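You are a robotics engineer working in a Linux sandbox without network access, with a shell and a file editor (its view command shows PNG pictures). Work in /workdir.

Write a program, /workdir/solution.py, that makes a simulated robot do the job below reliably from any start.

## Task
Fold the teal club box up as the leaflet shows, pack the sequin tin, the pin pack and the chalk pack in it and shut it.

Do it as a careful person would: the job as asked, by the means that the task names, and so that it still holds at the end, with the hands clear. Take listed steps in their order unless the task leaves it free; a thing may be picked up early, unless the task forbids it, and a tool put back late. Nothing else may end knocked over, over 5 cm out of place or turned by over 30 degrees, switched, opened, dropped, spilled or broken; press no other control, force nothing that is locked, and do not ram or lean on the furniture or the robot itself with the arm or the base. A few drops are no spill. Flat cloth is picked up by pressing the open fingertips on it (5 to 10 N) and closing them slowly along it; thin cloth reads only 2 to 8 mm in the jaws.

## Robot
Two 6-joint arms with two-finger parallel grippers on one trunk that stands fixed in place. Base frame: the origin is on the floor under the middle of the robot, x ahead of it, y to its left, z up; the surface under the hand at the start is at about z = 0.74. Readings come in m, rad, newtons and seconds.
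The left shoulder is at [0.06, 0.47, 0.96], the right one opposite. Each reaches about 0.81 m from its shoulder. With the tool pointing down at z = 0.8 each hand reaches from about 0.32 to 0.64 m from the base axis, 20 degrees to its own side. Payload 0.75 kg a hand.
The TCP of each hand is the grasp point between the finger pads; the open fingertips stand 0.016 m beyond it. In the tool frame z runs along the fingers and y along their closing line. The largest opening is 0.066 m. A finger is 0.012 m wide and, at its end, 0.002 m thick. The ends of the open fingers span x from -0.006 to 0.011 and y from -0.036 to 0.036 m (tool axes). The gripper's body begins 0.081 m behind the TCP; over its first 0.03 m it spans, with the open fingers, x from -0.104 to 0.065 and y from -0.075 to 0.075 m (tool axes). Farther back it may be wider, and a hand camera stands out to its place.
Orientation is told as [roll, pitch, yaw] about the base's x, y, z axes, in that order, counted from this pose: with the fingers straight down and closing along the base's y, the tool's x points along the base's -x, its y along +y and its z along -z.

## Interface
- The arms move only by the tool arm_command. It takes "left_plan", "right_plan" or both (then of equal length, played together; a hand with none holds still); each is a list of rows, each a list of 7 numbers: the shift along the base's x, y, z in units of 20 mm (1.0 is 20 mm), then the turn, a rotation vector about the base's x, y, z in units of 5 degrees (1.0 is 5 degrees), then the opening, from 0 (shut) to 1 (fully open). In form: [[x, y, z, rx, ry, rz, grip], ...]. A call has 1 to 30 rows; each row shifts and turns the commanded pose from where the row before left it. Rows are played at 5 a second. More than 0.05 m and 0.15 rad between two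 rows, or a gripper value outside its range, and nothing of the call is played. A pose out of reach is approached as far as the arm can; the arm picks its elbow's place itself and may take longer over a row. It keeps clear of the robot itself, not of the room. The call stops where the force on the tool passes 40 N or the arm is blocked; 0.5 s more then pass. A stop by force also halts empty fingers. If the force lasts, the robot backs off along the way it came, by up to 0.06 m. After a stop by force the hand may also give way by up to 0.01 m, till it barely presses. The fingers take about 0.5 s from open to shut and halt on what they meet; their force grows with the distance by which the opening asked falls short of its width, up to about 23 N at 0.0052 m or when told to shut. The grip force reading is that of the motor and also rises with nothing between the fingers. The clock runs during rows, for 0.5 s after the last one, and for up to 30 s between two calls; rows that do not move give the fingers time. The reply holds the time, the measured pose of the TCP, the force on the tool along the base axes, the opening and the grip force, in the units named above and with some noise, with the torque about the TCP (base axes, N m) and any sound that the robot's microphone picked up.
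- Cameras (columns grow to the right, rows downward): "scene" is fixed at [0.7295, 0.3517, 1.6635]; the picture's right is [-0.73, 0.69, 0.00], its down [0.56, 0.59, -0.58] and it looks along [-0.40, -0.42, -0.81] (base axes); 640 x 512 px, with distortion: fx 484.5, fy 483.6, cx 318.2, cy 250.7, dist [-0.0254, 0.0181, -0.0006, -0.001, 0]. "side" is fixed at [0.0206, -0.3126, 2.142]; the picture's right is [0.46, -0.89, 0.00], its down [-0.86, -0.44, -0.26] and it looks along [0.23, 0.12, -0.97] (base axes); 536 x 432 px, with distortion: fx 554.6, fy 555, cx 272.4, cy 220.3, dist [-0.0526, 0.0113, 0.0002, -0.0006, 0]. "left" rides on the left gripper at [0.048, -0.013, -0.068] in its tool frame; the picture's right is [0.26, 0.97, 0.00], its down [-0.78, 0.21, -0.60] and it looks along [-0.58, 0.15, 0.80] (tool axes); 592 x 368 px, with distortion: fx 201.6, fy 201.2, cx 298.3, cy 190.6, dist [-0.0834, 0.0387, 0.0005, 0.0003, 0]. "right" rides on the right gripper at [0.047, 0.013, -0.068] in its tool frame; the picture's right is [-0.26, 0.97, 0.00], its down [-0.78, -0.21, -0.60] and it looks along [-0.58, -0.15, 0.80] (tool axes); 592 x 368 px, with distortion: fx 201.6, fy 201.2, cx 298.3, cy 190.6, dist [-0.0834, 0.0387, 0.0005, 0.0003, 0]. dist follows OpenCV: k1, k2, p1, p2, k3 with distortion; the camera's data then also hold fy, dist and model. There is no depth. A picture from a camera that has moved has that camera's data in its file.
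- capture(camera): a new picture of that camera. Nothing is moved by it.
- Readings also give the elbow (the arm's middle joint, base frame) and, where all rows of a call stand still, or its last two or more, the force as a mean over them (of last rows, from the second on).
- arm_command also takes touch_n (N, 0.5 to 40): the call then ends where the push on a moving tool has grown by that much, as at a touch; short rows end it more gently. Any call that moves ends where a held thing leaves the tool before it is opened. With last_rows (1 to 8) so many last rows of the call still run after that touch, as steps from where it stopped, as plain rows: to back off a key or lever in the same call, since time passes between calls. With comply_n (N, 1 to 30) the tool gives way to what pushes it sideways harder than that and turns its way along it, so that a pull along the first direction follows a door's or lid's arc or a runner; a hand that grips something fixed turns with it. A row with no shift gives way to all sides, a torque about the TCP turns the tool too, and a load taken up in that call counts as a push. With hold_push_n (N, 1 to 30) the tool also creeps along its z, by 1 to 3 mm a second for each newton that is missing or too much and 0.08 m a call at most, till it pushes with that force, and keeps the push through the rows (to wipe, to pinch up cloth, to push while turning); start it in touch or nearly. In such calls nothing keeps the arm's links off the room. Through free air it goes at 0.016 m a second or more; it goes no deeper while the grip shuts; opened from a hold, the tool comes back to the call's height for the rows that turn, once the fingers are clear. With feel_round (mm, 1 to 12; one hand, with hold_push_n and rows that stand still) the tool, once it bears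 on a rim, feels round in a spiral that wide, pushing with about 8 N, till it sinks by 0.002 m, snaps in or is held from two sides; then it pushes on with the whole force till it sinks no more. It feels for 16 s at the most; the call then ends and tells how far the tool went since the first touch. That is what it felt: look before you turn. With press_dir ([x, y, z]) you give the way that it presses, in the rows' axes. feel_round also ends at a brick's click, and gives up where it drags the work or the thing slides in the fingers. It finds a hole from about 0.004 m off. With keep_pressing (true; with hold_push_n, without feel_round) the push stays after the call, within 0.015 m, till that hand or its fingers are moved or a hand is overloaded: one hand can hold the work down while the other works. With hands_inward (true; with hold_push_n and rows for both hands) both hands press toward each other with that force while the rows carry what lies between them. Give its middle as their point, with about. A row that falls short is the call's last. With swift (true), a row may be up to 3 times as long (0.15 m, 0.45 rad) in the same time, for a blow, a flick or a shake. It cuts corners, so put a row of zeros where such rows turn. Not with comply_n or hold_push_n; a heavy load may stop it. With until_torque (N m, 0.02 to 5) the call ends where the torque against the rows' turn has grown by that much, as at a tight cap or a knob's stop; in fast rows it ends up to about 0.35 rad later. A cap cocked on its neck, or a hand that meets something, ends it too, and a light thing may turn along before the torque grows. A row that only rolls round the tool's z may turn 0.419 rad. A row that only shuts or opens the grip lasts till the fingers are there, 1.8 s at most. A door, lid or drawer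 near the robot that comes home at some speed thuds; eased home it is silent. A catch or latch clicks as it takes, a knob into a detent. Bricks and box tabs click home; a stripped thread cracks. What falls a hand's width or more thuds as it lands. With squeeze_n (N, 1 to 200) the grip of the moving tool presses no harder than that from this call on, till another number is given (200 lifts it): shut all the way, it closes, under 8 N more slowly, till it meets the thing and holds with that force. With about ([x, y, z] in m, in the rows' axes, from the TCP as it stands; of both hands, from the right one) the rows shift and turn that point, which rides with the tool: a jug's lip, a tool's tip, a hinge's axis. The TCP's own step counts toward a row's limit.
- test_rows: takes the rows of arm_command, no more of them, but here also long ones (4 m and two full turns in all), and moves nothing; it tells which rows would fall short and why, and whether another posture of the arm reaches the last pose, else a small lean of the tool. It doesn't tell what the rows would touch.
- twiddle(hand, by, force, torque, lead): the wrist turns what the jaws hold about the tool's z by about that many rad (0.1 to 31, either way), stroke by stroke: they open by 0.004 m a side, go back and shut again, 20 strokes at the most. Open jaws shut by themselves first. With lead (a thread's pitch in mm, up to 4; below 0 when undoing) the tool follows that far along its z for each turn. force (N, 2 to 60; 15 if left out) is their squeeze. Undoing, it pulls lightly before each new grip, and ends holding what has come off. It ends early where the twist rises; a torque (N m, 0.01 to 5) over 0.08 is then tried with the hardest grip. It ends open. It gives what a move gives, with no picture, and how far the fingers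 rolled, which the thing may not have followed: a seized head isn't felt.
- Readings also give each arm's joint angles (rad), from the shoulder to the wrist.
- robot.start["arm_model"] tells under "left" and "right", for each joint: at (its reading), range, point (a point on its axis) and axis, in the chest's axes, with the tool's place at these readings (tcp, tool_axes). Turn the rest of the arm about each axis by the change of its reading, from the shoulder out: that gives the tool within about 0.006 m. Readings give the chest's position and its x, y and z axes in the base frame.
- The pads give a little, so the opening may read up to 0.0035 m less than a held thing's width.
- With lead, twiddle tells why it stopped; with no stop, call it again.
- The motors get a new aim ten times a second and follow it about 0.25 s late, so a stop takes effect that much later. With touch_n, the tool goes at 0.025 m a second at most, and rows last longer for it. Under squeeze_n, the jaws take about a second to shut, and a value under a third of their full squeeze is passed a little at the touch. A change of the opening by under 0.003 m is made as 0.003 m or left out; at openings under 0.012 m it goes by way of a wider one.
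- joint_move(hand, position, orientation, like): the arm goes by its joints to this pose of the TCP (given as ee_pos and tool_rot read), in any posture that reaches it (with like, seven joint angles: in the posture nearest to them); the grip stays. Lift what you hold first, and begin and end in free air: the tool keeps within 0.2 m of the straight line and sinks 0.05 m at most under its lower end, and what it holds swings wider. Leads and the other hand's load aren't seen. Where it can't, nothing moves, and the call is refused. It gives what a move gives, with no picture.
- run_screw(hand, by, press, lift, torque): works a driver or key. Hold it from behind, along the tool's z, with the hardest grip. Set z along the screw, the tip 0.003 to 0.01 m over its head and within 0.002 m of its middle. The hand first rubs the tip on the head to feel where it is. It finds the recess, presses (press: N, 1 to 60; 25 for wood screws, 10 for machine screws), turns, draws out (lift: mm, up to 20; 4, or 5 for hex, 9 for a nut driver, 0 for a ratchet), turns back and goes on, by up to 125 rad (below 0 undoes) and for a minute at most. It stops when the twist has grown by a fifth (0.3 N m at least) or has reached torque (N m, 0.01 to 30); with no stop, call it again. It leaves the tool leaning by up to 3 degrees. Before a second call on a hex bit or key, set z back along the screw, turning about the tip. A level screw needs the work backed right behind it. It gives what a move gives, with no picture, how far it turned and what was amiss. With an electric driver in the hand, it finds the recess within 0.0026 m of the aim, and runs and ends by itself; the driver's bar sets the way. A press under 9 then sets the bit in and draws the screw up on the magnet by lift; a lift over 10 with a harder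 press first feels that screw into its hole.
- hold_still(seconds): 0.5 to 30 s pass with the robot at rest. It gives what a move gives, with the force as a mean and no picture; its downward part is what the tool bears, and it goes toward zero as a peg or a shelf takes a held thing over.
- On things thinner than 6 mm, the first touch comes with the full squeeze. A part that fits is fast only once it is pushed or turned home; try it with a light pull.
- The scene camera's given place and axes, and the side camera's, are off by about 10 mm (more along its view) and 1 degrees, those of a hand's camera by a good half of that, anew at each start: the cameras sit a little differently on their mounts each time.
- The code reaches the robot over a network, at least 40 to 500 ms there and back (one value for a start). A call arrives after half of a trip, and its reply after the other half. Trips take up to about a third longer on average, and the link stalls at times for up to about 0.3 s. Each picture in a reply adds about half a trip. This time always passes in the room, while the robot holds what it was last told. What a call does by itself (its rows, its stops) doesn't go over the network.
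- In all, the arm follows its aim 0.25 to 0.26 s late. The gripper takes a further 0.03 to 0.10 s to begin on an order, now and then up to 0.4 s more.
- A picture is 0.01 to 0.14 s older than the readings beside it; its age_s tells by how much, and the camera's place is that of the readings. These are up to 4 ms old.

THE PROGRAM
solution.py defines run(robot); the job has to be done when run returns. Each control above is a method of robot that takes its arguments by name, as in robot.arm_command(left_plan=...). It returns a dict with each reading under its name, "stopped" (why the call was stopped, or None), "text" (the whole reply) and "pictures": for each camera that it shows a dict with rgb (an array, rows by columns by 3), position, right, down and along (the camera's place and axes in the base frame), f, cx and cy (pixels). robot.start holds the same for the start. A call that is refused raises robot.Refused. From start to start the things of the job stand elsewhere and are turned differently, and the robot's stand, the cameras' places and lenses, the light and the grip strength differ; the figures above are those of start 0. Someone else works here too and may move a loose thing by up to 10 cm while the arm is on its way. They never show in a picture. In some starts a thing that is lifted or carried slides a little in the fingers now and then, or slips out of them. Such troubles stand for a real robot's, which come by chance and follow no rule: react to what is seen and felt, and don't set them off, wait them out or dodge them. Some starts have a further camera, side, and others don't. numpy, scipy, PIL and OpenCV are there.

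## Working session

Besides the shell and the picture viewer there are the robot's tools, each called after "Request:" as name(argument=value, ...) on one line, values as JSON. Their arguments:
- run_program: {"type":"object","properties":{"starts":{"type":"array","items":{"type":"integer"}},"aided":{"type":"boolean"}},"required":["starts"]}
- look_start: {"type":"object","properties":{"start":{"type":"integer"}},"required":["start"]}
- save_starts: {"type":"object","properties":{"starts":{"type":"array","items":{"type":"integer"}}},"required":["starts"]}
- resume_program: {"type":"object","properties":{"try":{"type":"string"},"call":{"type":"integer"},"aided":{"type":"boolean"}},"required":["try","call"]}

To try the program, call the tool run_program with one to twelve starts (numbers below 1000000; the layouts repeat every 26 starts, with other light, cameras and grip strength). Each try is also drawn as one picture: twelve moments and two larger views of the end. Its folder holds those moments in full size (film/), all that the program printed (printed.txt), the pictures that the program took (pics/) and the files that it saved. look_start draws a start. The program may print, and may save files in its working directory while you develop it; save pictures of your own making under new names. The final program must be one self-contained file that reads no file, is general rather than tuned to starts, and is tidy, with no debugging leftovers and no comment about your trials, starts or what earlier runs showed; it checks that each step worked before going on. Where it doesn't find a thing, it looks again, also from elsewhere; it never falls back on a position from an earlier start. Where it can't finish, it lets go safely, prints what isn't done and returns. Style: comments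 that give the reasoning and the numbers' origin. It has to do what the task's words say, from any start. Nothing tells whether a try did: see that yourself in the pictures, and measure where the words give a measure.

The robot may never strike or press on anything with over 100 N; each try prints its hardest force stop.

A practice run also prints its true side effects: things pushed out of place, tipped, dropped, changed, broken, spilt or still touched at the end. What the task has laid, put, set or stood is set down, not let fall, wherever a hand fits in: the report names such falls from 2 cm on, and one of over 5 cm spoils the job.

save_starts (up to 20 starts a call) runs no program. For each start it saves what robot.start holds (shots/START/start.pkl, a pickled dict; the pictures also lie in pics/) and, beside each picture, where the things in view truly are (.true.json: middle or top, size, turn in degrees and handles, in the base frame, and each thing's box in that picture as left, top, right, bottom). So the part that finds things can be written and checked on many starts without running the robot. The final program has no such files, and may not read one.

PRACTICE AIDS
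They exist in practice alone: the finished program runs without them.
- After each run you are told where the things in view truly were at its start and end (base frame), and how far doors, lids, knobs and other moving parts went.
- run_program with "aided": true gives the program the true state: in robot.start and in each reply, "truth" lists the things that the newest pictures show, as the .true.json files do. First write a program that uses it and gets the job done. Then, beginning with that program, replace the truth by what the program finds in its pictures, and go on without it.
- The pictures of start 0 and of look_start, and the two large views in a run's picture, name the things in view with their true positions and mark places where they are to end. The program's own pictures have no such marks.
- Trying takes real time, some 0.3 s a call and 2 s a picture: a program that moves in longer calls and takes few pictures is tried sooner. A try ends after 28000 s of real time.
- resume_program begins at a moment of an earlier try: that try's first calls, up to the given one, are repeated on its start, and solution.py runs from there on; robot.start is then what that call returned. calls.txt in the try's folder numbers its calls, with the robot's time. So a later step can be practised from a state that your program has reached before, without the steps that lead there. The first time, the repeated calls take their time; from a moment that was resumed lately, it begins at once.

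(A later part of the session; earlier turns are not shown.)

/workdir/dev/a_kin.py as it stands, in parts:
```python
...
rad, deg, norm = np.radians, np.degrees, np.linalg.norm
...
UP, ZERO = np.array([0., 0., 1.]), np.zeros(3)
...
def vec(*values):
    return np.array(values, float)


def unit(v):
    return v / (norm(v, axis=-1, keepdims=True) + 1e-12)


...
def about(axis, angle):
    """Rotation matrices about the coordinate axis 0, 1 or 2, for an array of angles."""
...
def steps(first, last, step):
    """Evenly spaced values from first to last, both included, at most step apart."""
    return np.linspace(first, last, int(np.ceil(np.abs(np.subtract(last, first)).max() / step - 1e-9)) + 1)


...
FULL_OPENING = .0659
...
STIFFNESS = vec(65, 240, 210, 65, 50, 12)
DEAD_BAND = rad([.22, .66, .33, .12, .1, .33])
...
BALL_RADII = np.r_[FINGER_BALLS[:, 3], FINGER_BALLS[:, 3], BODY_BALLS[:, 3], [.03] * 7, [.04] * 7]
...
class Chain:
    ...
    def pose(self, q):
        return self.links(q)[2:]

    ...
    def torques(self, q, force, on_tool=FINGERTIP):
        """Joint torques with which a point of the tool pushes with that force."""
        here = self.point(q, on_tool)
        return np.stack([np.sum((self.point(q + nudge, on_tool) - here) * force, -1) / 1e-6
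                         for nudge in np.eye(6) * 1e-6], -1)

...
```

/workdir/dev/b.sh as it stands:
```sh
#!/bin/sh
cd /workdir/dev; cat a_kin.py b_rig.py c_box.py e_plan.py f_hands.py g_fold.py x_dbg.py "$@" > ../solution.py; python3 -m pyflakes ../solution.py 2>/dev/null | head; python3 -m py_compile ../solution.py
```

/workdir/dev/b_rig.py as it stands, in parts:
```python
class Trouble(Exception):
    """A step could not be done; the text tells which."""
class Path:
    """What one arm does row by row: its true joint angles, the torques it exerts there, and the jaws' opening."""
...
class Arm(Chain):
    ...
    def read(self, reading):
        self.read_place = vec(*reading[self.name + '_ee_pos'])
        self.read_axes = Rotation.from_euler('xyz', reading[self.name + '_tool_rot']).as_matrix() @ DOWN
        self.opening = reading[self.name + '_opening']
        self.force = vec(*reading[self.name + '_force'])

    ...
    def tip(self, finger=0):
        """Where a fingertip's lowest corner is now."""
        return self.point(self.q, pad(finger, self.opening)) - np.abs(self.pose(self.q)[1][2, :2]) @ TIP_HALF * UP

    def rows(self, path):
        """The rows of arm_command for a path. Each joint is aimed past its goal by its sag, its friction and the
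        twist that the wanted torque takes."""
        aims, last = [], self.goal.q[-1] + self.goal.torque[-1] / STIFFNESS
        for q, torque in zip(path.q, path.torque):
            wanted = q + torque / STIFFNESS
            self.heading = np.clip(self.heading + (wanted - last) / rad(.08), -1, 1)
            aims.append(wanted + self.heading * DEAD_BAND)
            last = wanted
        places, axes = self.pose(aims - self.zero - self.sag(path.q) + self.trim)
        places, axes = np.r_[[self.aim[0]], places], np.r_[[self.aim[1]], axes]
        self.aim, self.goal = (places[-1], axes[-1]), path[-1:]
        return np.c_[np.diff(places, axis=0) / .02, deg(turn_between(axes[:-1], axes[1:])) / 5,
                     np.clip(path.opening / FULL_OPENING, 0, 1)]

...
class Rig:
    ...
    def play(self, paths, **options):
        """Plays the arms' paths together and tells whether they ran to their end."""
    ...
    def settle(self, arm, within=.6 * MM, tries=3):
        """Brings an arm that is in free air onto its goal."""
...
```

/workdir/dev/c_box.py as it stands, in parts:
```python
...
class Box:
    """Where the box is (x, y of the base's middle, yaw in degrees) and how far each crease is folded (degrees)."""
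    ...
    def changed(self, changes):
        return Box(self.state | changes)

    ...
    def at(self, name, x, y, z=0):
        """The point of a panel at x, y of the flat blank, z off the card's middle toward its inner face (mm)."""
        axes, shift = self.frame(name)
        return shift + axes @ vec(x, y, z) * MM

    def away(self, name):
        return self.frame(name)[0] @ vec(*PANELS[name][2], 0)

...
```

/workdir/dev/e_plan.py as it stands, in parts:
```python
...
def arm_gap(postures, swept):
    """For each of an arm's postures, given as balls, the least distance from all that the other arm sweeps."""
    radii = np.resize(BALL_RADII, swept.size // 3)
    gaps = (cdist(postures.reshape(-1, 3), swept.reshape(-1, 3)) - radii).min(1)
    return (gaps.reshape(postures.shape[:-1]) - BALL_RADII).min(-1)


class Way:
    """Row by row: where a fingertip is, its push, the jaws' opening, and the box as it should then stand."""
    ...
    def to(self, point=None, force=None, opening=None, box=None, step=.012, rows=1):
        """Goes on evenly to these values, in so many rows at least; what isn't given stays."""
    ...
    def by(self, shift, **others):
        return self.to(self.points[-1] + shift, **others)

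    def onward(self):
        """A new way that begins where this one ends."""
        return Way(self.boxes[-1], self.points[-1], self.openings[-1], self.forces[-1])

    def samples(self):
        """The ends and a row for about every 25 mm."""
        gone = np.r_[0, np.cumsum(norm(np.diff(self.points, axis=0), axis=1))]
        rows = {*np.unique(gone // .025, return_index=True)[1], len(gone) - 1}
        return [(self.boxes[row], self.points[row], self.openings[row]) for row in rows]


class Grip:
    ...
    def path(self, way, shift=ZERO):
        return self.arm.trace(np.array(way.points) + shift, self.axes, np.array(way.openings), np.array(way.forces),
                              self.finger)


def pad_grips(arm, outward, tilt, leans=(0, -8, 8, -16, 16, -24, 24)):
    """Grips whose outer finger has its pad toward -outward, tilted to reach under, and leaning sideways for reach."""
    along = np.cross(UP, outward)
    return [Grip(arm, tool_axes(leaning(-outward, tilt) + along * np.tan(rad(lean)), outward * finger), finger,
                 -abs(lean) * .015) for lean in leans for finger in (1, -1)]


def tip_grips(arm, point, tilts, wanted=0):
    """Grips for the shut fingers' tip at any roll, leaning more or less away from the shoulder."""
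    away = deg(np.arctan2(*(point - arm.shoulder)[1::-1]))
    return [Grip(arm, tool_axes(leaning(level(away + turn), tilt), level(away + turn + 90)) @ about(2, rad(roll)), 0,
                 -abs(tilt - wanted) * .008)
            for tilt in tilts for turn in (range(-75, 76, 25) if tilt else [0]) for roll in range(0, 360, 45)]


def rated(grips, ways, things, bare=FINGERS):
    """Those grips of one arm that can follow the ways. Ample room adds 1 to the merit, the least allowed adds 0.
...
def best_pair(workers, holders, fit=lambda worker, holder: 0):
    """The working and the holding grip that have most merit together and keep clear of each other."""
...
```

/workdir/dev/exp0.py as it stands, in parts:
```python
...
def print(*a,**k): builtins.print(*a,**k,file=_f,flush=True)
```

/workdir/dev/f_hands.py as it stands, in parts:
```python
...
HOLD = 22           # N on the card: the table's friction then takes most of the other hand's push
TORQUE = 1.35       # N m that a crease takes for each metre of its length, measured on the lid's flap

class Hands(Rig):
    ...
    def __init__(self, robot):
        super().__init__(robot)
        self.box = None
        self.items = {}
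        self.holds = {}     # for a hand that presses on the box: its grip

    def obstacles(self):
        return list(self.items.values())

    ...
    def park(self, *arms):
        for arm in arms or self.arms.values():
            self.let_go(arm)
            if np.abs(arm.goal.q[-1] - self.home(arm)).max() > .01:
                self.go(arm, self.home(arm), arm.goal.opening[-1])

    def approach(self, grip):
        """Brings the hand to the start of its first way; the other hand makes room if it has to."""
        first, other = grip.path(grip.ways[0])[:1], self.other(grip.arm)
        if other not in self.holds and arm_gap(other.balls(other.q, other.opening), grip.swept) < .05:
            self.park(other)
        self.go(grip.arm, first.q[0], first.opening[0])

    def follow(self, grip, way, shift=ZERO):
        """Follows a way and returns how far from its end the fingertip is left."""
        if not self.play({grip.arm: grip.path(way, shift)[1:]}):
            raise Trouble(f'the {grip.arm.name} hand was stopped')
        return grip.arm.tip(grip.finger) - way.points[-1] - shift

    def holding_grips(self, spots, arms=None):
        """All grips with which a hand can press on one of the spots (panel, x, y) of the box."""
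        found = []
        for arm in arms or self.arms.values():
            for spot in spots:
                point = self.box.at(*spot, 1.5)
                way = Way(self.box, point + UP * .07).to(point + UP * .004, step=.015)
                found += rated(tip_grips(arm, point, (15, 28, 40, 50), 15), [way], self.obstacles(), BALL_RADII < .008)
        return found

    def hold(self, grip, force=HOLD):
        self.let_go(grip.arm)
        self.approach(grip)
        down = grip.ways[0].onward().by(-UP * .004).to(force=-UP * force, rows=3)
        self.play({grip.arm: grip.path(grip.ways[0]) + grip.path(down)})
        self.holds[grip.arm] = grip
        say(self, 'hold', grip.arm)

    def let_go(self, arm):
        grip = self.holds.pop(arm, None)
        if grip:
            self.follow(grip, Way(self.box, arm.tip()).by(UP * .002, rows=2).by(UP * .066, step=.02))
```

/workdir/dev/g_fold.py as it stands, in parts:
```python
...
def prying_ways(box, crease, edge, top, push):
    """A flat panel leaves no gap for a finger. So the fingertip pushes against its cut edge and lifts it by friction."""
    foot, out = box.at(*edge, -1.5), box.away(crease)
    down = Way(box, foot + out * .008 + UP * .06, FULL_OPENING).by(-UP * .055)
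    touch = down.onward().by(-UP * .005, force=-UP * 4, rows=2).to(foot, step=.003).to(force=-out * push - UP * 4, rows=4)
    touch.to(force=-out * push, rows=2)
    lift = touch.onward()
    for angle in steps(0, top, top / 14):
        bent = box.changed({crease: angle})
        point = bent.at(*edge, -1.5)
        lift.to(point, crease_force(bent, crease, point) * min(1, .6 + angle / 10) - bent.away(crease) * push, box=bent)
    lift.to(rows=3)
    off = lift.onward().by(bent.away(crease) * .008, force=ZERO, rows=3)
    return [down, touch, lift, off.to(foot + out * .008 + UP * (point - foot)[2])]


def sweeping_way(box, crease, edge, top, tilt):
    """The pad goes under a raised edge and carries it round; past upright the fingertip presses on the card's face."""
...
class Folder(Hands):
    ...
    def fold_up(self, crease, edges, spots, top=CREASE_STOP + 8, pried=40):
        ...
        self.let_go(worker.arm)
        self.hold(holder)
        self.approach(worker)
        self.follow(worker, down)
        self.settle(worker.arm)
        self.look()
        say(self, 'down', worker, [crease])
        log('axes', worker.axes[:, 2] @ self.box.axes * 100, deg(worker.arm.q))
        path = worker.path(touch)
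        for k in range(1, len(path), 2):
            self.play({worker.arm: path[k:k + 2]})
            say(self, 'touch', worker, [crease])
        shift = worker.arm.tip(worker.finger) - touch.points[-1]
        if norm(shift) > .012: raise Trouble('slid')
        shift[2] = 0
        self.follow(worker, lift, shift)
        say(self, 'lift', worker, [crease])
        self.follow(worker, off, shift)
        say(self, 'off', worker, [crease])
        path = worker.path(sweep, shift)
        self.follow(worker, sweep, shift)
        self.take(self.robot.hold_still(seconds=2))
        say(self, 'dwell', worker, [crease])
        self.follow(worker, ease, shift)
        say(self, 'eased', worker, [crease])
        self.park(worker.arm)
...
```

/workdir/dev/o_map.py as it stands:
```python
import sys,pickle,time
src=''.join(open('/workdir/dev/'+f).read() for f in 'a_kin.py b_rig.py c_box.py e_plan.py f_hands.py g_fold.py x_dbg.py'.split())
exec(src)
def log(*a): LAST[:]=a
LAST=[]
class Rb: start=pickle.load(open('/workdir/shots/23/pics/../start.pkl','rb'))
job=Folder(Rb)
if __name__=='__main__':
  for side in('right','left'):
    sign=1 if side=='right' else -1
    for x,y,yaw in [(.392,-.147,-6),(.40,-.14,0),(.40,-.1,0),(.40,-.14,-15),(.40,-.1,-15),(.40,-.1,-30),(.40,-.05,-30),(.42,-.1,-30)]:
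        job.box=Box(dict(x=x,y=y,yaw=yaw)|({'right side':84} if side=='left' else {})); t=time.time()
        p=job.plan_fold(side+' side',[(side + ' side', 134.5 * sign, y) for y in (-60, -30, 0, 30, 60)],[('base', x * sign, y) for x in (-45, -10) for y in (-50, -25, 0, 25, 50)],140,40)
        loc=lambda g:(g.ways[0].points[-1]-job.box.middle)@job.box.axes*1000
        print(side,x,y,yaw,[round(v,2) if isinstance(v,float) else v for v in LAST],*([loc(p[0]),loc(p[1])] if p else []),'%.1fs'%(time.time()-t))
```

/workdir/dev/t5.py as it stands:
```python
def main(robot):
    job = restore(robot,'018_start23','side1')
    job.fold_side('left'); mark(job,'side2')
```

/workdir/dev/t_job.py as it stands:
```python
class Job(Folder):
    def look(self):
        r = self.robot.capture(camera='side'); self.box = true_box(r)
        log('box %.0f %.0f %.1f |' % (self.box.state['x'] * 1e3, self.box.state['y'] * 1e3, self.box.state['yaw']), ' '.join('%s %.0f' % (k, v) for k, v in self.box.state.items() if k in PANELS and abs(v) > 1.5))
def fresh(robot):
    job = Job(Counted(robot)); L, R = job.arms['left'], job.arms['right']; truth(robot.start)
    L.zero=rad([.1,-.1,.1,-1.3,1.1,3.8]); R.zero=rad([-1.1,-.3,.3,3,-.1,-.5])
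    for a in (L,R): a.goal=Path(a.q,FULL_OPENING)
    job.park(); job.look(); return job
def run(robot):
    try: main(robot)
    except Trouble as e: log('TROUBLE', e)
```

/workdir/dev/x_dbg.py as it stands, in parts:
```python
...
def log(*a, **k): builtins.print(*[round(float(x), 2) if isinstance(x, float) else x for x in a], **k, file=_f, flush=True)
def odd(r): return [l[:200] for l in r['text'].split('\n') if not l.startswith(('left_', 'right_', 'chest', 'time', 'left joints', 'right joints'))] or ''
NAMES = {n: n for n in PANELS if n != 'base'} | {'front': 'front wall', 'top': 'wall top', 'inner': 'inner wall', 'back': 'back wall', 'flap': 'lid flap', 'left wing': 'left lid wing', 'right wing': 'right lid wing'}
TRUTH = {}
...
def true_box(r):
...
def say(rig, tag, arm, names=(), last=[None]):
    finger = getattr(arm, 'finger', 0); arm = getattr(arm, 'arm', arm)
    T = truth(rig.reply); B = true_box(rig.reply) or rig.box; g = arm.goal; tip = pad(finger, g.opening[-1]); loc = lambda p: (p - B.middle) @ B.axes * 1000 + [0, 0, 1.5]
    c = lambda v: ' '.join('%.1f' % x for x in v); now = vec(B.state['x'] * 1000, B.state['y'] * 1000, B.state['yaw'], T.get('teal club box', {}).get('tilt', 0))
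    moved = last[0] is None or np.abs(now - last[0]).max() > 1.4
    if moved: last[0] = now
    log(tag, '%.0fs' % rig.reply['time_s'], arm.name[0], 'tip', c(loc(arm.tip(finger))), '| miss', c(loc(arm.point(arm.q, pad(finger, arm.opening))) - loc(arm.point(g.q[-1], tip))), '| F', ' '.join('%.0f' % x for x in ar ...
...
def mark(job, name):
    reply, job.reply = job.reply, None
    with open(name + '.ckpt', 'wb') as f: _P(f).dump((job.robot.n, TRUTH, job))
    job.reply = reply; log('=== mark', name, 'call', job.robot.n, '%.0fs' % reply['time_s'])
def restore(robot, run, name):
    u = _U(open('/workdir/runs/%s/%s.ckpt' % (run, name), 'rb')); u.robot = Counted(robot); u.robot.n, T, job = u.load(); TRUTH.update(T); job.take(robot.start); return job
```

```bash
cd /workdir/dev; python3 - <<'EOF'
s=open('b_rig.py').read()
old=s[s.index("        aims, last = [], self.goal"):s.index("        places, axes = self.pose(aims")]
s=s.replace(old,'''        aims = []
        for q, change, torque in zip(path.q, np.diff(np.r_[self.goal.q, path.q], axis=0), path.torque):
            # In a joint that stands still the friction fades, and the lead against it would turn into a push.
            fading = .3 if torque.any() and np.abs(change).max() < 1e-5 else 1
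            self.heading = np.clip(self.heading * fading + change / rad(.08), -1, 1)
            aims.append(q + torque / STIFFNESS + self.heading * DEAD_BAND)
''')
open('b_rig.py','w').write(s)
s=open('f_hands.py').read()
old=s[s.index("    def follow("):s.index("    def holding_grips")]
s=s.replace(old,'''    def follow(self, grip, way, shift=ZERO):
        """Follows a way and returns how far from its end the fingertip is left. A holding hand pushes back."""
        paths = {grip.arm: grip.path(way, shift)[1:]}
        for arm, hold in self.holds.items():
            forces = -UP * HOLD - np.array(way.forces[1:]) * vec(.75, .75, 0)
            paths[arm] = Path(np.repeat(arm.goal.q, len(forces), 0), 0., arm.torques(arm.goal.q, forces))
        if not self.play(paths):
            raise Trouble(f'the {grip.arm.name} hand was stopped')
        return grip.arm.tip(grip.finger) - way.points[-1] - shift

''')
s=s.replace("""            self.follow(grip, Way(self.box, arm.tip()).by(UP * .002, rows=2).by(UP * .066, step=.02))""",
"""            self.play({arm: grip.path(Way(self.box, arm.tip()).by(UP * .002).by(UP * .066, step=.02))})""")
s=s.replace("def hold(self, grip, force=HOLD)","def hold(self, grip)").replace("force=-UP * force, rows=3","force=-UP * HOLD, rows=3")
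open('f_hands.py','w').write(s)
s=open('e_plan.py').read()
s=s.replace('''    def samples(self):''','''    def pieces(self, rows):
        for first in range(0, len(self.points) - 1, rows):
            piece = self.onward()
            piece.boxes, piece.points, piece.openings, piece.forces = (
                values[first:first + rows + 1] for values in (self.boxes, self.points, self.openings, self.forces))
            yield piece

    def samples(self):''')
open('e_plan.py','w').write(s)
s=open('g_fold.py').read()
s=s.replace("force=-UP * 4, rows=2).to(foot, step=.003).to(force=-out * push - UP * 4, rows=4)\n    touch.to(force=-out * push, rows=2)","force=-UP * 5, rows=2).to(foot, step=.003).to(force=-out * push - UP * 5, rows=4)\n    touch.to(force=-out * push - UP * 2, rows=2)")
old=s[s.index("        path = worker.path(touch)"):s.index("        if norm(shift) > .012")]
s=s.replace(old,'''        for piece in touch.pieces(3):
            shift = self.follow(worker, piece)
            say(self, 'touch', worker, [crease])
''')
s=s.replace("""        self.follow(worker, lift, shift)
        say(self, 'lift', worker, [crease])
""","""        for piece in lift.pieces(5):
            self.follow(worker, piece, shift)
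            say(self, 'lift', worker, [crease])
        say(self, 'holder', holder)
""")
open('g_fold.py','w').write(s)
EOF
./b.sh t_job.py t5.py
```

```text
(no output)
```

Request:
resume_program(try="018_start23", call=27, aided=true)

```text
start 23: the program ran to its end; ended at 125 s after 25 calls; force stops 0; side effects: club box is still touched; picture: runs/020_start23/film.png
truly, at the start (base frame, m): teal club box middle [0.392, -0.147, 0.741], turned -6.0 degrees; sequin tin middle [0.557, -0.383, 0.75], turned -59.0 degrees; teal club box inside top [0.392, -0.145, 0.743], turned -6.0 degrees; pin pack middle [0.311, -0.419, 0.75], turned -86.0 degrees; chalk pack middle [0.303, 0.243, 0.749], turned -34.0 degrees; teal club box left lid wing middle [0.313, 0.071, 0.741], turned to 0.0 degrees (shut 90.0, open 0.0); teal club box left back ear middle [0.293, -0.031, 0.741], turned to 0.0 degrees (shut 90.0, open 0.0); teal club box lid middle [0.413, 0.058, 0.741], turned to 0.0 degrees (shut 90.0, open 0.0); teal club box back wall middle [0.403, -0.042, 0.741], turned to -0.0 degrees (shut 90.0, open 0.0); teal club box inner wall middle [0.376, -0.306, 0.741], turned to 0.0 degrees (shut 90.0, open 0.0); teal club box left side middle [0.282, -0.136, 0.741], turned to 0.0 degrees (shut 90.0, open 0.0); teal club box lid flap middle [0.423, 0.154, 0.741], turned to 0.0 degrees (shut 90.0, open 0.0); teal club box wall top middle [0.378, -0.28, 0.741], turned to -0.0 degrees (shut 90.0, open 0.0); teal club box front wall middle [0.381, -0.252, 0.741], turned to -0.0 degrees (shut 90.0, open 0.0); teal club box right front ear middle [0.491, -0.265, 0.741], turned to -0.0 degrees (shut 90.0, open 0.0); teal club box right lid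 wing middle [0.513, 0.051, 0.741], turned to 0.0 degrees (shut 90.0, open 0.0)
truly, at the end (base frame, m): teal club box middle [0.387, -0.147, 0.741], turned -8.0 degrees; sequin tin middle [0.557, -0.383, 0.75], turned -59.0 degrees; teal club box inside top [0.387, -0.146, 0.743], turned -8.0 degrees; pin pack middle [0.311, -0.419, 0.75], turned -86.0 degrees; chalk pack middle [0.303, 0.243, 0.749], turned -34.0 degrees; teal club box right side middle [0.476, -0.16, 0.765], turned to 80.8 degrees (shut 90.0, open 0.0); teal club box back wall middle [0.401, -0.043, 0.741], turned to 0.0 degrees (shut 90.0, open 0.0); teal club box right back ear middle [0.491, -0.056, 0.765], turned to -0.9 degrees (shut 90.0, open 0.0); teal club box front wall middle [0.372, -0.252, 0.742], turned to 0.0 degrees (shut 90.0, open 0.0); teal club box right front ear middle [0.461, -0.267, 0.765], turned to -0.9 degrees (shut 90.0, open 0.0); teal club box left side middle [0.277, -0.132, 0.741], turned to 0.0 degrees (shut 90.0, open 0.0); teal club box wall top middle [0.368, -0.279, 0.742], turned to -0.0 degrees (shut 90.0, open 0.0); teal club box left back ear middle [0.292, -0.028, 0.742], turned to 0.0 degrees (shut 90.0, open 0.0); teal club box inner wall middle [0.364, -0.306, 0.742], turned to -0.0 degrees (shut 90.0, open 0.0); teal club box left front ear middle [0.262, -0.238, 0.742], turned to 0.0 degrees (shut 90.0, open 0.0); teal club box lid middle [0.416, 0.057, 0.742], turned to -0.0 degrees (shut 90.0, open 0.0)
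truly, parts that move: teal club box left lid wing turns from 90 (shut) to 0 (open) degrees: 0 at the start, 0 to 0 on the way, 0 at the end; teal club box left back ear turns from 90 (shut) to 0 (open) degrees: 0 at the start, 0 to 0 on the way, 0 at the end; teal club box lid turns from 90 (shut) to 0 (open) degrees: 0 at the start, 0 to 0 on the way, -0 at the end; teal club box back wall turns from 90 (shut) to 0 (open) degrees: -0 at the start, -0 to -0 on the way, 0 at the end; teal club box inner wall turns from 90 (shut) to 0 (open) degrees: 0 at the start, 0 to 0 on the way, -0 at the end; teal club box left side turns from 90 (shut) to 0 (open) degrees: 0 at the start, 0 to 0 on the way, 0 at the end; teal club box lid flap turns from 90 (shut) to 0 (open) degrees: 0 at the start, 0 to 0 on the way, 0 at the end; teal club box wall top turns from 90 (shut) to 0 (open) degrees: -0 at the start, -0 to -0 on the way, -0 at the end
```

```bash
cd /workdir; cat runs/020_start23/out.txt
```

```text
pair 39 1878 0.49 left 0.17 0.66 47.93
hold 78s r tip 42.9 24.6 1.6 | miss -1.9 -0.4 -1.4 | F 1 4 21 |  | box 386.4 -148.0 -7.3 0.0
box 386 -148 -7.3 | right side 81
down 87s l tip -142.1 58.8 4.3 | miss 0.7 -1.1 -0.7 | F 1 -1 -1 | 0.0
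axes [ 12.7 -40.7 -90.5] [ 65.   45.9  81.2  13.5  28.8 139.2]
touch 89s l tip -142.7 60.5 0.2 | miss -2.7 0.5 0.2 | F -3 4 10 | 0.0
touch 90s l tip -141.3 60.3 0.1 | miss -6.6 0.4 0.0 | F -9 6 11 | 0.0
touch 92s l tip -134.4 61.2 0.3 | miss 0.3 1.3 0.3 | F -18 6 7 | 0.0
touch 93s l tip -134.6 59.7 0.3 | miss 1.0 0.6 0.3 | F -19 1 2 | 0.0
lift 95s l tip -65.4 86.2 18.1 | miss 69.4 27.5 8.8 | F -1 1 -2 | 0.0
lift 96s l tip -65.5 87.2 24.3 | miss 65.3 28.3 3.5 | F -0 -0 -1 | 0.0
lift 98s l tip -68.1 89.1 25.3 | miss 56.4 30.9 -5.8 | F -1 0 -1 | 0.0
lift 100s l tip -68.9 88.5 26.4 | miss 55.5 30.4 -4.7 | F -1 0 -0 | 0.0
holder 100s r tip 40.9 24.9 1.7 | miss -3.5 -0.4 -1.3 | F 7 -1 22 | 
off 101s l tip -139.3 58.3 29.2 | miss 3.3 0.4 -2.0 | F 1 -2 -1 | 0.0
dwell 117s l tip -42.8 73.0 11.9 | miss 15.8 14.0 -8.9 | F -3 2 1 | 0.0
eased 120s l tip -104.3 59.2 67.5 | miss 2.6 1.0 -4.4 | F 1 -1 -1 | 0.0
box 387 -147 -8.2 | right side 81
=== mark side2 call 52 124s
```

```bash
cd /workdir/dev; cat > t6.py <<'EOF'
def main(robot):
    job = restore(robot,'018_start23','side1'); L, R = job.arms['left'], job.arms['right']; box=job.box
    crease='left side'; edge=(crease,-134.5,-20); out=box.away(crease)
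    ways=prying_ways(box,crease,edge,8,13)
    ws=rated(pad_grips(R,out,8,(0,)),ways,[]); log(len(ws))
    hs=[g for g in job.holding_grips([('base',x,y) for x in (10,45) for y in (-20,0)],[L])]
    w,h=best_pair(ws,hs); job.hold(h)
    for lean in (-20,-10,10,20,0):
        job.look(); ways=prying_ways(job.box,crease,edge,8,13); out=job.box.away(crease)
        g=[g for g in pad_grips(R,out,8,(lean,)) if g.finger==w.finger][0]; rated([g],ways,[])
        log('--- lean',lean,g.merit,g.axes[:,2]@box.axes*100,g.axes[:,0]@box.axes*100,arm_gap(h.swept[-1],g.swept)*1000)
        if arm_gap(h.swept[-1],g.swept)<.003: continue
        job.approach(g); job.follow(g,ways[0]); job.settle(R)
        shift=job.follow(g,ways[1]); say(job,'touch',g,[crease]); shift[2]=0
        for piece in ways[2].pieces(3):
            m=job.follow(g,piece,shift); say(job,'lift',g,[crease])
            if norm(m)>.015: break
        job.follow(g,Way(job.box,R.tip(g.finger),FULL_OPENING).by(out*.005,rows=2).by(UP*.05)); say(job,'off',g,[crease])
EOF
./b.sh t_job.py t6.py
```

```text
(no output)
```

Request:
resume_program(try="018_start23", call=27, aided=true)

```text
start 23: the program crashed; ended at 61 s after 0 calls; force stops 0; side effects: club box is still touched; picture: runs/021_start23/film.png
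truly, at the start (base frame, m): teal club box middle [0.392, -0.147, 0.741], turned -6.0 degrees; sequin tin middle [0.557, -0.383, 0.75], turned -59.0 degrees; teal club box inside top [0.392, -0.145, 0.743], turned -6.0 degrees; pin pack middle [0.311, -0.419, 0.75], turned -86.0 degrees; chalk pack middle [0.303, 0.243, 0.749], turned -34.0 degrees; teal club box left lid wing middle [0.313, 0.071, 0.741], turned to 0.0 degrees (shut 90.0, open 0.0); teal club box left back ear middle [0.293, -0.031, 0.741], turned to 0.0 degrees (shut 90.0, open 0.0); teal club box lid middle [0.413, 0.058, 0.741], turned to 0.0 degrees (shut 90.0, open 0.0); teal club box back wall middle [0.403, -0.042, 0.741], turned to -0.0 degrees (shut 90.0, open 0.0); teal club box inner wall middle [0.376, -0.306, 0.741], turned to 0.0 degrees (shut 90.0, open 0.0); teal club box left side middle [0.282, -0.136, 0.741], turned to 0.0 degrees (shut 90.0, open 0.0); teal club box lid flap middle [0.423, 0.154, 0.741], turned to 0.0 degrees (shut 90.0, open 0.0); teal club box wall top middle [0.378, -0.28, 0.741], turned to -0.0 degrees (shut 90.0, open 0.0); teal club box front wall middle [0.381, -0.252, 0.741], turned to -0.0 degrees (shut 90.0, open 0.0); teal club box right front ear middle [0.491, -0.265, 0.741], turned to -0.0 degrees (shut 90.0, open 0.0); teal club box right lid wing middle [0.513, 0.051, 0.741], turned to 0.0 degrees (shut 90.0, open 0.0)
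truly, at the end (base frame, m): teal club box middle [0.386, -0.148, 0.741], turned -7.0 degrees; sequin tin middle [0.557, -0.383, 0.75], turned -59.0 degrees; teal club box inside top [0.386, -0.146, 0.743], turned -7.0 degrees; pin pack middle [0.311, -0.419, 0.75], turned -86.0 degrees; chalk pack middle [0.303, 0.243, 0.749], turned -34.0 degrees; teal club box left side middle [0.276, -0.134, 0.742], turned to 0.0 degrees (shut 90.0, open 0.0); teal club box back wall middle [0.4, -0.043, 0.741], turned to 0.0 degrees (shut 90.0, open 0.0); teal club box left back ear middle [0.29, -0.03, 0.742], turned to 0.0 degrees (shut 90.0, open 0.0); teal club box front wall middle [0.372, -0.253, 0.742], turned to 0.0 degrees (shut 90.0, open 0.0); teal club box right side middle [0.476, -0.16, 0.765], turned to 80.8 degrees (shut 90.0, open 0.0); teal club box left front ear middle [0.263, -0.24, 0.742], turned to 0.0 degrees (shut 90.0, open 0.0); teal club box right back ear middle [0.49, -0.055, 0.765], turned to -1.0 degrees (shut 90.0, open 0.0); teal club box wall top middle [0.369, -0.28, 0.742], turned to -0.0 degrees (shut 90.0, open 0.0); teal club box lid middle [0.413, 0.056, 0.742], turned to -0.0 degrees (shut 90.0, open 0.0); teal club box left lid wing middle [0.313, 0.072, 0.741], turned to 0.0 degrees (shut 90.0, open 0.0); teal club box inner wall middle [0.366, -0.307, 0.742], turned to -0.0 degrees (shut 90.0, open 0.0)
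truly, parts that move: teal club box left lid wing turns from 90 (shut) to 0 (open) degrees: 0 at the start, 0 to 0 on the way, 0 at the end; teal club box left back ear turns from 90 (shut) to 0 (open) degrees: 0 at the start, 0 to 0 on the way, 0 at the end; teal club box lid turns from 90 (shut) to 0 (open) degrees: 0 at the start, 0 to 0 on the way, -0 at the end; teal club box back wall turns from 90 (shut) to 0 (open) degrees: -0 at the start, -0 to -0 on the way, 0 at the end; teal club box inner wall turns from 90 (shut) to 0 (open) degrees: 0 at the start, 0 to 0 on the way, -0 at the end; teal club box left side turns from 90 (shut) to 0 (open) degrees: 0 at the start, 0 to 0 on the way, 0 at the end; teal club box lid flap turns from 90 (shut) to 0 (open) degrees: 0 at the start, 0 to 0 on the way, 0 at the end; teal club box wall top turns from 90 (shut) to 0 (open) degrees: -0 at the start, -0 to -0 on the way, -0 at the end
Traceback (most recent call last):
  File "solution.py", line 793, in run
    try: main(robot)
         ~~~~^^^^^^^
  File "solution.py", line 801, in main
    w,h=best_pair(ws,hs); job.hold(h)
    ^^^
TypeError: cannot unpack non-iterable NoneType object
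```

```bash
cd /workdir; cat runs/021_start23/out.txt
```

```text
0
pair 0 86 -inf
```

```bash
cd /workdir/dev; cat > o_map2.py <<'EOF'
exec(open('/workdir/dev/o_map.py').read().split("if __name__")[0])
def rate(crease,edges,state,top=148,pried=40):
    box=Box(state); out=box.away(crease); best={'left':-1,'right':-1}
    for edge in edges:
        sweep = sweeping_way(box.changed({crease: pried * .36}), crease, edge, top, 8)
        ways = prying_ways(box, crease, edge, pried, 13) + [sweep]
        for arm in job.arms.values():
            for g in rated(pad_grips(arm,out,8,(0,)),ways,[]): best[arm.name]=max(best[arm.name],g.merit)
    return best
S={'far side':('right side',[('right side',134.5,y) for y in(-55,0,55)]),'near side':('left side',[('left side',-134.5,y) for y in(-55,0,55)]),
 'far wing':('right wing',[('right wing',121,y) for y in(190,245)]),'near wing':('left wing',[('left wing',-121,y) for y in(190,245)]),'flap':('flap',[('flap',x,322) for x in(-40,0)])}
for k,(c,e) in S.items():
    print(k)
    for yaw in(-15,0,15):
        for x in(.40,.42,.44):
            row=[]
            for y in(-.18,-.14,-.10,-.06,-.02):
                b=rate(c,e,dict(x=x,y=y,yaw=yaw)); row.append('%s%s'%('L%d'%min(9,b['left']*10) if b['left']>0 else '--','R%d'%min(9,b['right']*10) if b['right']>0 else '--'))
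            print(yaw,x,' '.join(row),end='  |  ')
        print()
EOF
cd /tmp && python3 /workdir/dev/o_map2.py
```

```text
far side
-15 0.4 --R9 --R9 --R9 --R9 --R5  |  -15 0.42 --R9 --R9 --R9 --R6 --R0  |  -15 0.44 --R9 --R9 --R7 --R2 ----  |  
0 0.4 --R9 --R9 --R7 --R1 ----  |  0 0.42 --R9 --R8 --R3 ---- ----  |  0 0.44 --R4 --R4 ---- ---- ----  |  
15 0.4 --R9 --R5 ---- ---- ----  |  15 0.42 --R6 --R0 ---- ---- ----  |  15 0.44 --R0 ---- ---- ---- ----  |  
near side
-15 0.4 --R9 --R9 L5R9 L9R9 L9R8  |  -15 0.42 --R9 --R9 L2R9 L9R9 L9R9  |  -15 0.44 --R9 --R9 --R9 L8R9 L9R9  |  
0 0.4 --R4 --R4 L4R4 L4R4 L4R4  |  0 0.42 --R9 --R9 L2R9 L9R9 L9R9  |  0 0.44 --R9 --R9 --R9 L8R9 L9R9  |  
15 0.4 --R9 --R9 L0R9 L1R9 L6R9  |  15 0.42 --R9 --R9 --R9 L8R9 L9R9  |  15 0.44 --R9 --R9 --R9 L5R9 L9R9  |  
far wing
-15 0.4 ---- ---- ---- ---- L0--  |  -15 0.42 ---- ---- ---- ---- ----  |  -15 0.44 ---- ---- ---- ---- ----  |  
0 0.4 ---- L3-- L8-- L9-- L9--  |  0 0.42 ---- ---- L4-- L9-- L9--  |  0 0.44 ---- ---- ---- L5-- L9--  |  
15 0.4 L9-- L9-- L9-- L9-- L9--  |  15 0.42 L9-- L9-- L9-- L9-- L9--  |  15 0.44 L6-- L9-- L9-- L9-- L9--  |  
near wing
-15 0.4 L9R3 L9-- L9-- L9-- L9--  |  -15 0.42 L9R0 L9-- L9-- L9-- L9--  |  -15 0.44 L9-- L9-- L9-- L9-- L9--  |  
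0 0.4 L9R9 L9R4 L9-- L9-- L9--  |  0 0.42 L9R9 L9R0 L9-- L9-- L9--  |  0 0.44 L9R7 L9-- L9-- L9-- L9--  |  
15 0.4 ---- ---- ---- ---- ----  |  15 0.42 L0R0 L0R0 L0R0 L0-- L0--  |  15 0.44 L9R9 L9R9 L9-- L9-- L9--  |  
flap
-15 0.4 L9-- L9-- L9-- L9-- L9--  |  -15 0.42 L9-- L9-- L9-- L9-- L9--  |  -15 0.44 L9-- L9-- L9-- L9-- L9--  |  
0 0.4 L9-- L9-- L9-- L9-- L9--  |  0 0.42 L9-- L9-- L9-- L9-- L9--  |  0 0.44 L9-- L9-- L9-- L9-- L9--  |  
15 0.4 L9-- L9-- L9-- L9-- L9--  |  15 0.42 L9-- L9-- L9-- L9-- L9--  |  15 0.44 L9-- L9-- L9-- L9-- L9--  |  
```

```bash
cd /workdir/dev; cat >> f_hands.py <<'EOF'

    def slide(self, x, y, yaw, spots):
        """Both hands press on the card and take it to a new place; a fingertip grips the card better than the table does.
        The spots are two lists of (panel, x, y)."""
        first = vec(*(self.box.state[key] for key in ('x', 'y', 'yaw')))
        change = vec(x, y, yaw) - first
        change[2] = (change[2] + 180) % 360 - 180
        boxes = [self.box.changed(dict(zip(('x', 'y', 'yaw'), first + change * share)))
                 for share in steps(0, 1, 1 / max(norm(change[:2]) / .008, abs(change[2]) / 2.5, 4))]
        choices = []
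        for arm, places in zip((self.front_hand, self.lid_hand), spots):
            choices.append([])
            for spot in places:
                points = [box.at(*spot, 1.5) for box in boxes]
                down = Way(self.box, points[0] + UP * .07).to(points[0] + UP * .004, step=.015)
                along = down.onward().by(-UP * .004).to(force=-UP * SLIDE, rows=3)
                for box, point, last in zip(boxes[1:], points[1:], points):
                    along.to(point, (unit(point - last) * TABLE_FRICTION - UP) * SLIDE, box=box)
                along.to(force=-UP * SLIDE, rows=2)
                up = along.onward().by(UP * .002, force=ZERO).by(UP * .06, step=.02)
                choices[-1] += rated(tip_grips(arm, points[0], (15, 28, 40, 50), 15), [down, along, up], self.obstacles(),
                                     BALL_RADII < .008)
        pair = best_pair(sorted(choices[0], key=lambda grip: -grip.merit)[:20], choices[1])
        if not pair:
            raise Trouble('the hands cannot both reach the box to slide it')
        for arm in self.arms.values():
            self.let_go(arm)
        for grip in pair:
            self.approach(grip)
        for part in range(3):
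            self.play({grip.arm: grip.path(grip.ways[part])[1:] for grip in pair})
            [say(self, 'slide', grip) for grip in pair]
        self.box = boxes[-1]
EOF
python3 - <<'EOF'
s=open('f_hands.py').read()
s=s.replace("TORQUE = 1.35 ","SLIDE = 8           # N on the card for sliding it\nTABLE_FRICTION = .35\nTORQUE = 1.35 ")
s=s.replace("        self.items = {}\n","        self.items = {}\n        self.front_hand, self.lid_hand = self.arms['right'], self.arms['left']\n")
open('f_hands.py','w').write(s)
s=open('t6.py').read()
s=s.replace("box=job.box\n","job.front_hand,job.lid_hand=R,L\n    job.slide(.42,-.08,-12,[[('base',x,-30) for x in(-30,30)],[('lid',x,200) for x in(-40,40)]]); job.park(); job.look(); mark(job,'slid'); box=job.box\n",1)
open('t6.py','w').write(s)
EOF
./b.sh t_job.py t6.py
```

```text
(no output)
```

Request:
resume_program(try="018_start23", call=27, aided=true)

```text
start 23: the program ran to its end; ended at 160 s after 52 calls; force stops 0; side effects: club box is still touched; club box left side is still touched; picture: runs/022_start23/film.png
truly, at the start (base frame, m): teal club box middle [0.392, -0.147, 0.741], turned -6.0 degrees; sequin tin middle [0.557, -0.383, 0.75], turned -59.0 degrees; teal club box inside top [0.392, -0.145, 0.743], turned -6.0 degrees; pin pack middle [0.311, -0.419, 0.75], turned -86.0 degrees; chalk pack middle [0.303, 0.243, 0.749], turned -34.0 degrees; teal club box left lid wing middle [0.313, 0.071, 0.741], turned to 0.0 degrees (shut 90.0, open 0.0); teal club box left back ear middle [0.293, -0.031, 0.741], turned to 0.0 degrees (shut 90.0, open 0.0); teal club box lid middle [0.413, 0.058, 0.741], turned to 0.0 degrees (shut 90.0, open 0.0); teal club box back wall middle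 [0.403, -0.042, 0.741], turned to -0.0 degrees (shut 90.0, open 0.0); teal club box inner wall middle [0.376, -0.306, 0.741], turned to 0.0 degrees (shut 90.0, open 0.0); teal club box left side middle [0.282, -0.136, 0.741], turned to 0.0 degrees (shut 90.0, open 0.0); teal club box lid flap middle [0.423, 0.154, 0.741], turned to 0.0 degrees (shut 90.0, open 0.0); teal club box wall top middle [0.378, -0.28, 0.741], turned to -0.0 degrees (shut 90.0, open 0.0); teal club box front wall middle [0.381, -0.252, 0.741], turned to -0.0 degrees (shut 90.0, open 0.0); teal club box right front ear middle [0.491, -0.265, 0.741], turned to -0.0 degrees (shut 90.0, open 0.0); teal club box right lid wing middle [0.513, 0.051, 0.741], turned to 0.0 degrees (shut 90.0, open 0.0)
truly, at the end (base frame, m): teal club box middle [0.427, -0.092, 0.741], turned -8.0 degrees; sequin tin middle [0.557, -0.383, 0.75], turned -59.0 degrees; teal club box inside top [0.427, -0.09, 0.743], turned -8.0 degrees; pin pack middle [0.311, -0.419, 0.75], turned -86.0 degrees; chalk pack middle [0.303, 0.243, 0.749], turned -34.0 degrees; teal club box left side middle [0.317, -0.076, 0.741], turned to 0.0 degrees (shut 90.0, open 0.0); teal club box right side middle [0.516, -0.106, 0.765], turned to 80.4 degrees (shut 90.0, open 0.0); teal club box left front ear middle [0.302, -0.182, 0.742], turned to 0.3 degrees (shut 90.0, open 0.0); teal club box front wall middle [0.411, -0.197, 0.742], turned to 0.1 degrees (shut 90.0, open 0.0); teal club box back wall middle [0.442, 0.012, 0.742], turned to 0.0 degrees (shut 90.0, open 0.0); teal club box left back ear middle [0.333, 0.028, 0.742], turned to 0.2 degrees (shut 90.0, open 0.0); teal club box right front ear middle [0.501, -0.212,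 0.765], turned to -0.9 degrees (shut 90.0, open 0.0); teal club box right back ear middle [0.532, -0.002, 0.765], turned to -0.9 degrees (shut 90.0, open 0.0); teal club box wall top middle [0.407, -0.224, 0.742], turned to -0.0 degrees (shut 90.0, open 0.0); teal club box inner wall middle [0.403, -0.251, 0.742], turned to -0.0 degrees (shut 90.0, open 0.0); teal club box lid middle [0.457, 0.112, 0.742], turned to -0.0 degrees (shut 90.0, open 0.0)
truly, parts that move: teal club box left lid wing turns from 90 (shut) to 0 (open) degrees: 0 at the start, 0 to 0 on the way, 0 at the end; teal club box left back ear turns from 90 (shut) to 0 (open) degrees: 0 at the start, 0 to 0.2 on the way, 0.2 at the end; teal club box lid turns from 90 (shut) to 0 (open) degrees: 0 at the start, 0 to 0 on the way, -0 at the end; teal club box back wall turns from 90 (shut) to 0 (open) degrees: -0 at the start, -0 to -0 on the way, 0 at the end; teal club box inner wall turns from 90 (shut) to 0 (open) degrees: 0 at the start, 0 to 0 on the way, -0 at the end; teal club box left side turns from 90 (shut) to 0 (open) degrees: 0 at the start, 0 to 7.9 on the way, 0 at the end; teal club box lid flap turns from 90 (shut) to 0 (open) degrees: 0 at the start, 0 to 0 on the way, 0 at the end; teal club box wall top turns from 90 (shut) to 0 (open) degrees: -0 at the start, -0 to -0 on the way, -0 at the end
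```

```bash
cd /workdir; cat runs/022_start23/out.txt
```

```text
pair 20 356 2.0 right 1.0 1.0 78.54
slide 79s r tip -29.7 -30.0 6.6 | miss 0.3 0.0 -0.4 | F 1 0 1 |  | box 386.2 -148.0 -7.3 0.0
slide 79s l tip -39.7 199.3 7.9 | miss 0.3 -0.7 0.9 | F 0 -1 1 | 
slide 83s r tip -29.5 -23.3 2.6 | miss 2.2 -4.4 -0.4 | F -0 -3 8 |  | box 419.0 -90.0 -10.0 0.0
slide 83s l tip -34.3 210.1 3.5 | miss -0.6 -1.2 0.5 | F 0 -2 5 | 
slide 85s r tip -32.0 -20.8 62.2 | miss -0.2 -1.6 -2.8 | F 1 0 -1 | 
slide 85s l tip -35.4 210.7 61.6 | miss -2.5 -0.3 -3.4 | F -0 0 -2 | 
box 419 -90 -10.0 | right side 80
=== mark slid call 37 92s
2
pair 2 173 0.7 right 1.0 0.08 32.4
hold 99s l tip 42.7 -0.9 1.9 | miss -2.4 -0.6 -1.1 | F 3 -4 20 | 
box 419 -90 -9.8 | right side 80
--- lean -20 0.13 [ 13.   34.2 -93.1] [  0.3 -93.9 -34.5] 54.83
touch 110s r tip -132.8 -19.3 -0.0 | miss 3.9 -1.8 0.0 | F -16 -2 2 | 0.1 | box 420.8 -90.6 -9.1 0.0
lift 112s r tip -90.7 -24.2 10.0 | miss 45.9 -7.1 9.4 | F 0 -0 -1 | -0.0 | box 424.2 -91.6 -8.4 0.0
off 114s r tip -96.3 -23.9 59.9 | miss -0.6 0.2 -0.1 | F 1 -0 -2 | -0.0
box 424 -92 -8.2 | right side 80
--- lean -10 0.85 [ 13.2  17.8 -97.5] [  3.  -98.4 -17.5] 41.64
touch 124s r tip -132.8 -22.8 -0.4 | miss 2.8 -2.9 -0.4 | F -15 -3 2 | 0.0
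lift 126s r tip -133.0 -22.8 -0.1 | miss 0.0 0.0 -1.1 | F -14 1 -2 | 0.4 | box 425.6 -91.8 -8.2 0.0
lift 127s r tip -132.8 -23.1 0.9 | miss 0.1 -0.0 -1.5 | F -15 1 -3 | 1.8
lift 128s r tip -133.0 -23.3 3.0 | miss -0.0 0.1 -0.8 | F -15 0 -4 | 4.2
lift 130s r tip -132.6 -23.2 3.8 | miss 0.4 0.2 -1.5 | F -16 0 -2 | 5.3
lift 131s r tip -132.5 -23.1 5.6 | miss 0.3 0.3 -1.1 | F -14 0 -3 | 7.5
lift 132s r tip -132.3 -23.1 5.8 | miss 0.5 0.3 -0.9 | F -16 -1 -1 | 7.9
off 135s r tip -138.9 -23.1 55.8 | miss -1.5 0.0 -0.1 | F 0 0 -2 | 0.4
box 426 -92 -8.5 | right side 80
--- lean 10 0.85 [ 14.2 -17.  -97.5] [  2.7 -98.4  17.5] 15.01
touch 145s r tip -132.8 -22.0 -0.3 | miss 1.9 -1.9 -0.6 | F -15 -1 -0 | 0.4
lift 146s r tip -132.9 -23.7 0.2 | miss -0.0 -1.7 -0.8 | F -14 1 -2 | 0.4
lift 148s r tip -89.6 -39.3 6.4 | miss 43.2 -17.3 4.1 | F 1 -1 -1 | -0.0
off 150s r tip -94.6 -40.6 55.3 | miss 0.0 -1.2 -1.1 | F -1 -1 -2 | -0.0
box 426 -92 -8.5 | right side 80
--- lean 20 0.7 [ 14.  -33.9 -93.1] [  2.4 -93.8  34.5] 4.25
STOP None ['left hand out of reach, approached as far as the arm can: row 9 (row 9: the arm would meet the other arm; short by 0.008 m and 0.017 rad)', 'right hand out of reach, approached as far as the arm can: row 9 (row 9: the arm would meet the other arm; short by 0.012 m and 0.017 rad)']
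TROUBLE the right hand was stopped
```

```bash
cd /workdir/dev; cat > t6.py <<'EOF'
def main(robot):
    job = restore(robot,'022_start23','slid'); L, R = job.arms['left'], job.arms['right']; box=job.box
    crease='left side'; edge=(crease,-134.5,-20); out=box.away(crease)
    ways=prying_ways(box,crease,edge,8,13)
    ws=rated(pad_grips(R,out,8,(0,)),ways,[]); log(len(ws))
    hs=[g for g in job.holding_grips([('base',x,y) for x in (10,45) for y in (-20,0)],[L])]
    w,h=best_pair(ws,hs); job.hold(h)
    for lean,yaw,theta,push in ((0,0,8,13),(4,0,8,13),(-4,0,8,13),(0,5,8,13),(0,-5,8,13),(6,4,8,13),(6,-4,8,13),(6,0,20,13),(6,0,0,13),(6,0,8,8)):
        job.look2(); ways=prying_ways(job.box,crease,edge,8,push); out=job.box.away(crease)
        g=[g for g in pad_grips(R,about(2,rad(yaw))@out,theta,(lean,)) if g.finger==w.finger][0]; rated([g],ways,[])
        log('--- lean',lean,yaw,theta,push,g.merit,arm_gap(h.swept[-1],g.swept)*1000)
        if arm_gap(h.swept[-1],g.swept)<.012: continue
        job.approach(g); job.follow(g,ways[0]); job.settle(R)
        shift=job.follow(g,ways[1]); say(job,'touch',g,[crease]); shift[2]=0
        w2=ways[2]; 
        for v in (w2.boxes,w2.points,w2.openings,w2.forces): v[:]=v[::4]+v[-1:]
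        m=job.follow(g,w2,shift); say(job,'lift',g,[crease])
        job.follow(g,Way(job.box,R.tip(g.finger),FULL_OPENING).by(out*.007,rows=2).by(UP*.055))
Job.look2=lambda s:setattr(s,'box',true_box(s.reply))
EOF
./b.sh t_job.py t6.py
```

```text
(no output)
```

Request:
resume_program(try="022_start23", call=64, aided=true)

```text
start 23: the program ran to its end; ended at 219 s after 48 calls; force stops 0; side effects: club box is still touched; picture: runs/023_start23/film.png
truly, at the start (base frame, m): teal club box middle [0.392, -0.147, 0.741], turned -6.0 degrees; sequin tin middle [0.557, -0.383, 0.75], turned -59.0 degrees; teal club box inside top [0.392, -0.145, 0.743], turned -6.0 degrees; pin pack middle [0.311, -0.419, 0.75], turned -86.0 degrees; chalk pack middle [0.303, 0.243, 0.749], turned -34.0 degrees; teal club box left lid wing middle [0.313, 0.071, 0.741], turned to 0.0 degrees (shut 90.0, open 0.0); teal club box left back ear middle [0.293, -0.031, 0.741], turned to 0.0 degrees (shut 90.0, open 0.0); teal club box lid middle [0.413, 0.058, 0.741], turned to 0.0 degrees (shut 90.0, open 0.0); teal club box back wall middle [0.403, -0.042, 0.741], turned to -0.0 degrees (shut 90.0, open 0.0); teal club box inner wall middle [0.376, -0.306, 0.741], turned to 0.0 degrees (shut 90.0, open 0.0); teal club box left side middle [0.282, -0.136, 0.741], turned to 0.0 degrees (shut 90.0, open 0.0); teal club box lid flap middle [0.423, 0.154, 0.741], turned to 0.0 degrees (shut 90.0, open 0.0); teal club box wall top middle [0.378, -0.28, 0.741], turned to -0.0 degrees (shut 90.0, open 0.0); teal club box front wall middle [0.381, -0.252, 0.741], turned to -0.0 degrees (shut 90.0, open 0.0); teal club box right front ear middle [0.491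, -0.265, 0.741], turned to -0.0 degrees (shut 90.0, open 0.0); teal club box right lid wing middle [0.513, 0.051, 0.741], turned to 0.0 degrees (shut 90.0, open 0.0)
truly, at the end (base frame, m): teal club box middle [0.462, -0.097, 0.741], turned -4.0 degrees; sequin tin middle [0.557, -0.383, 0.75], turned -59.0 degrees; teal club box inside top [0.462, -0.095, 0.743], turned -4.0 degrees; pin pack middle [0.311, -0.419, 0.75], turned -86.0 degrees; chalk pack middle [0.303, 0.243, 0.749], turned -34.0 degrees; teal club box left side middle [0.352, -0.088, 0.742], turned to 0.9 degrees (shut 90.0, open 0.0); teal club box front wall middle [0.454, -0.202, 0.742], turned to 0.1 degrees (shut 90.0, open 0.0); teal club box back wall middle [0.47, 0.009, 0.742], turned to 0.0 degrees (shut 90.0, open 0.0); teal club box right side middle [0.553, -0.103, 0.765], turned to 80.2 degrees (shut 90.0, open 0.0); teal club box left front ear middle [0.344, -0.195, 0.742], turned to 0.0 degrees (shut 90.0, open 0.0); teal club box wall top middle [0.452, -0.229, 0.742], turned to -0.0 degrees (shut 90.0, open 0.0); teal club box left back ear middle [0.36, 0.017, 0.742], turned to 0.1 degrees (shut 90.0, open 0.0); teal club box inner wall middle [0.45, -0.256, 0.742], turned to -0.0 degrees (shut 90.0, open 0.0); teal club box right front ear middle [0.545, -0.21, 0.765], turned to -0.9 degrees (shut 90.0, open 0.0); teal club box right back ear middle [0.561, 0.002, 0.765], turned to -0.9 degrees (shut 90.0, open 0.0); teal club box lid middle [0.478, 0.109, 0.742], turned to -0.0 degrees (shut 90.0, open 0.0)
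truly, parts that move: teal club box left lid wing turns from 90 (shut) to 0 (open) degrees: 0 at the start, 0 to 0 on the way, 0 at the end; teal club box left back ear turns from 90 (shut) to 0 (open) degrees: 0 at the start, 0 to 0.1 on the way, 0.1 at the end; teal club box lid turns from 90 (shut) to 0 (open) degrees: 0 at the start, 0 to 0 on the way, -0 at the end; teal club box back wall turns from 90 (shut) to 0 (open) degrees: -0 at the start, -0 to -0 on the way, 0 at the end; teal club box inner wall turns from 90 (shut) to 0 (open) degrees: 0 at the start, 0 to 0 on the way, -0 at the end; teal club box left side turns from 90 (shut) to 0 (open) degrees: 0 at the start, 0 to 9.1 on the way, 0.9 at the end; teal club box lid flap turns from 90 (shut) to 0 (open) degrees: 0 at the start, 0 to 0 on the way, 0 at the end; teal club box wall top turns from 90 (shut) to 0 (open) degrees: -0 at the start, -0 to -0 on the way, -0 at the end
```

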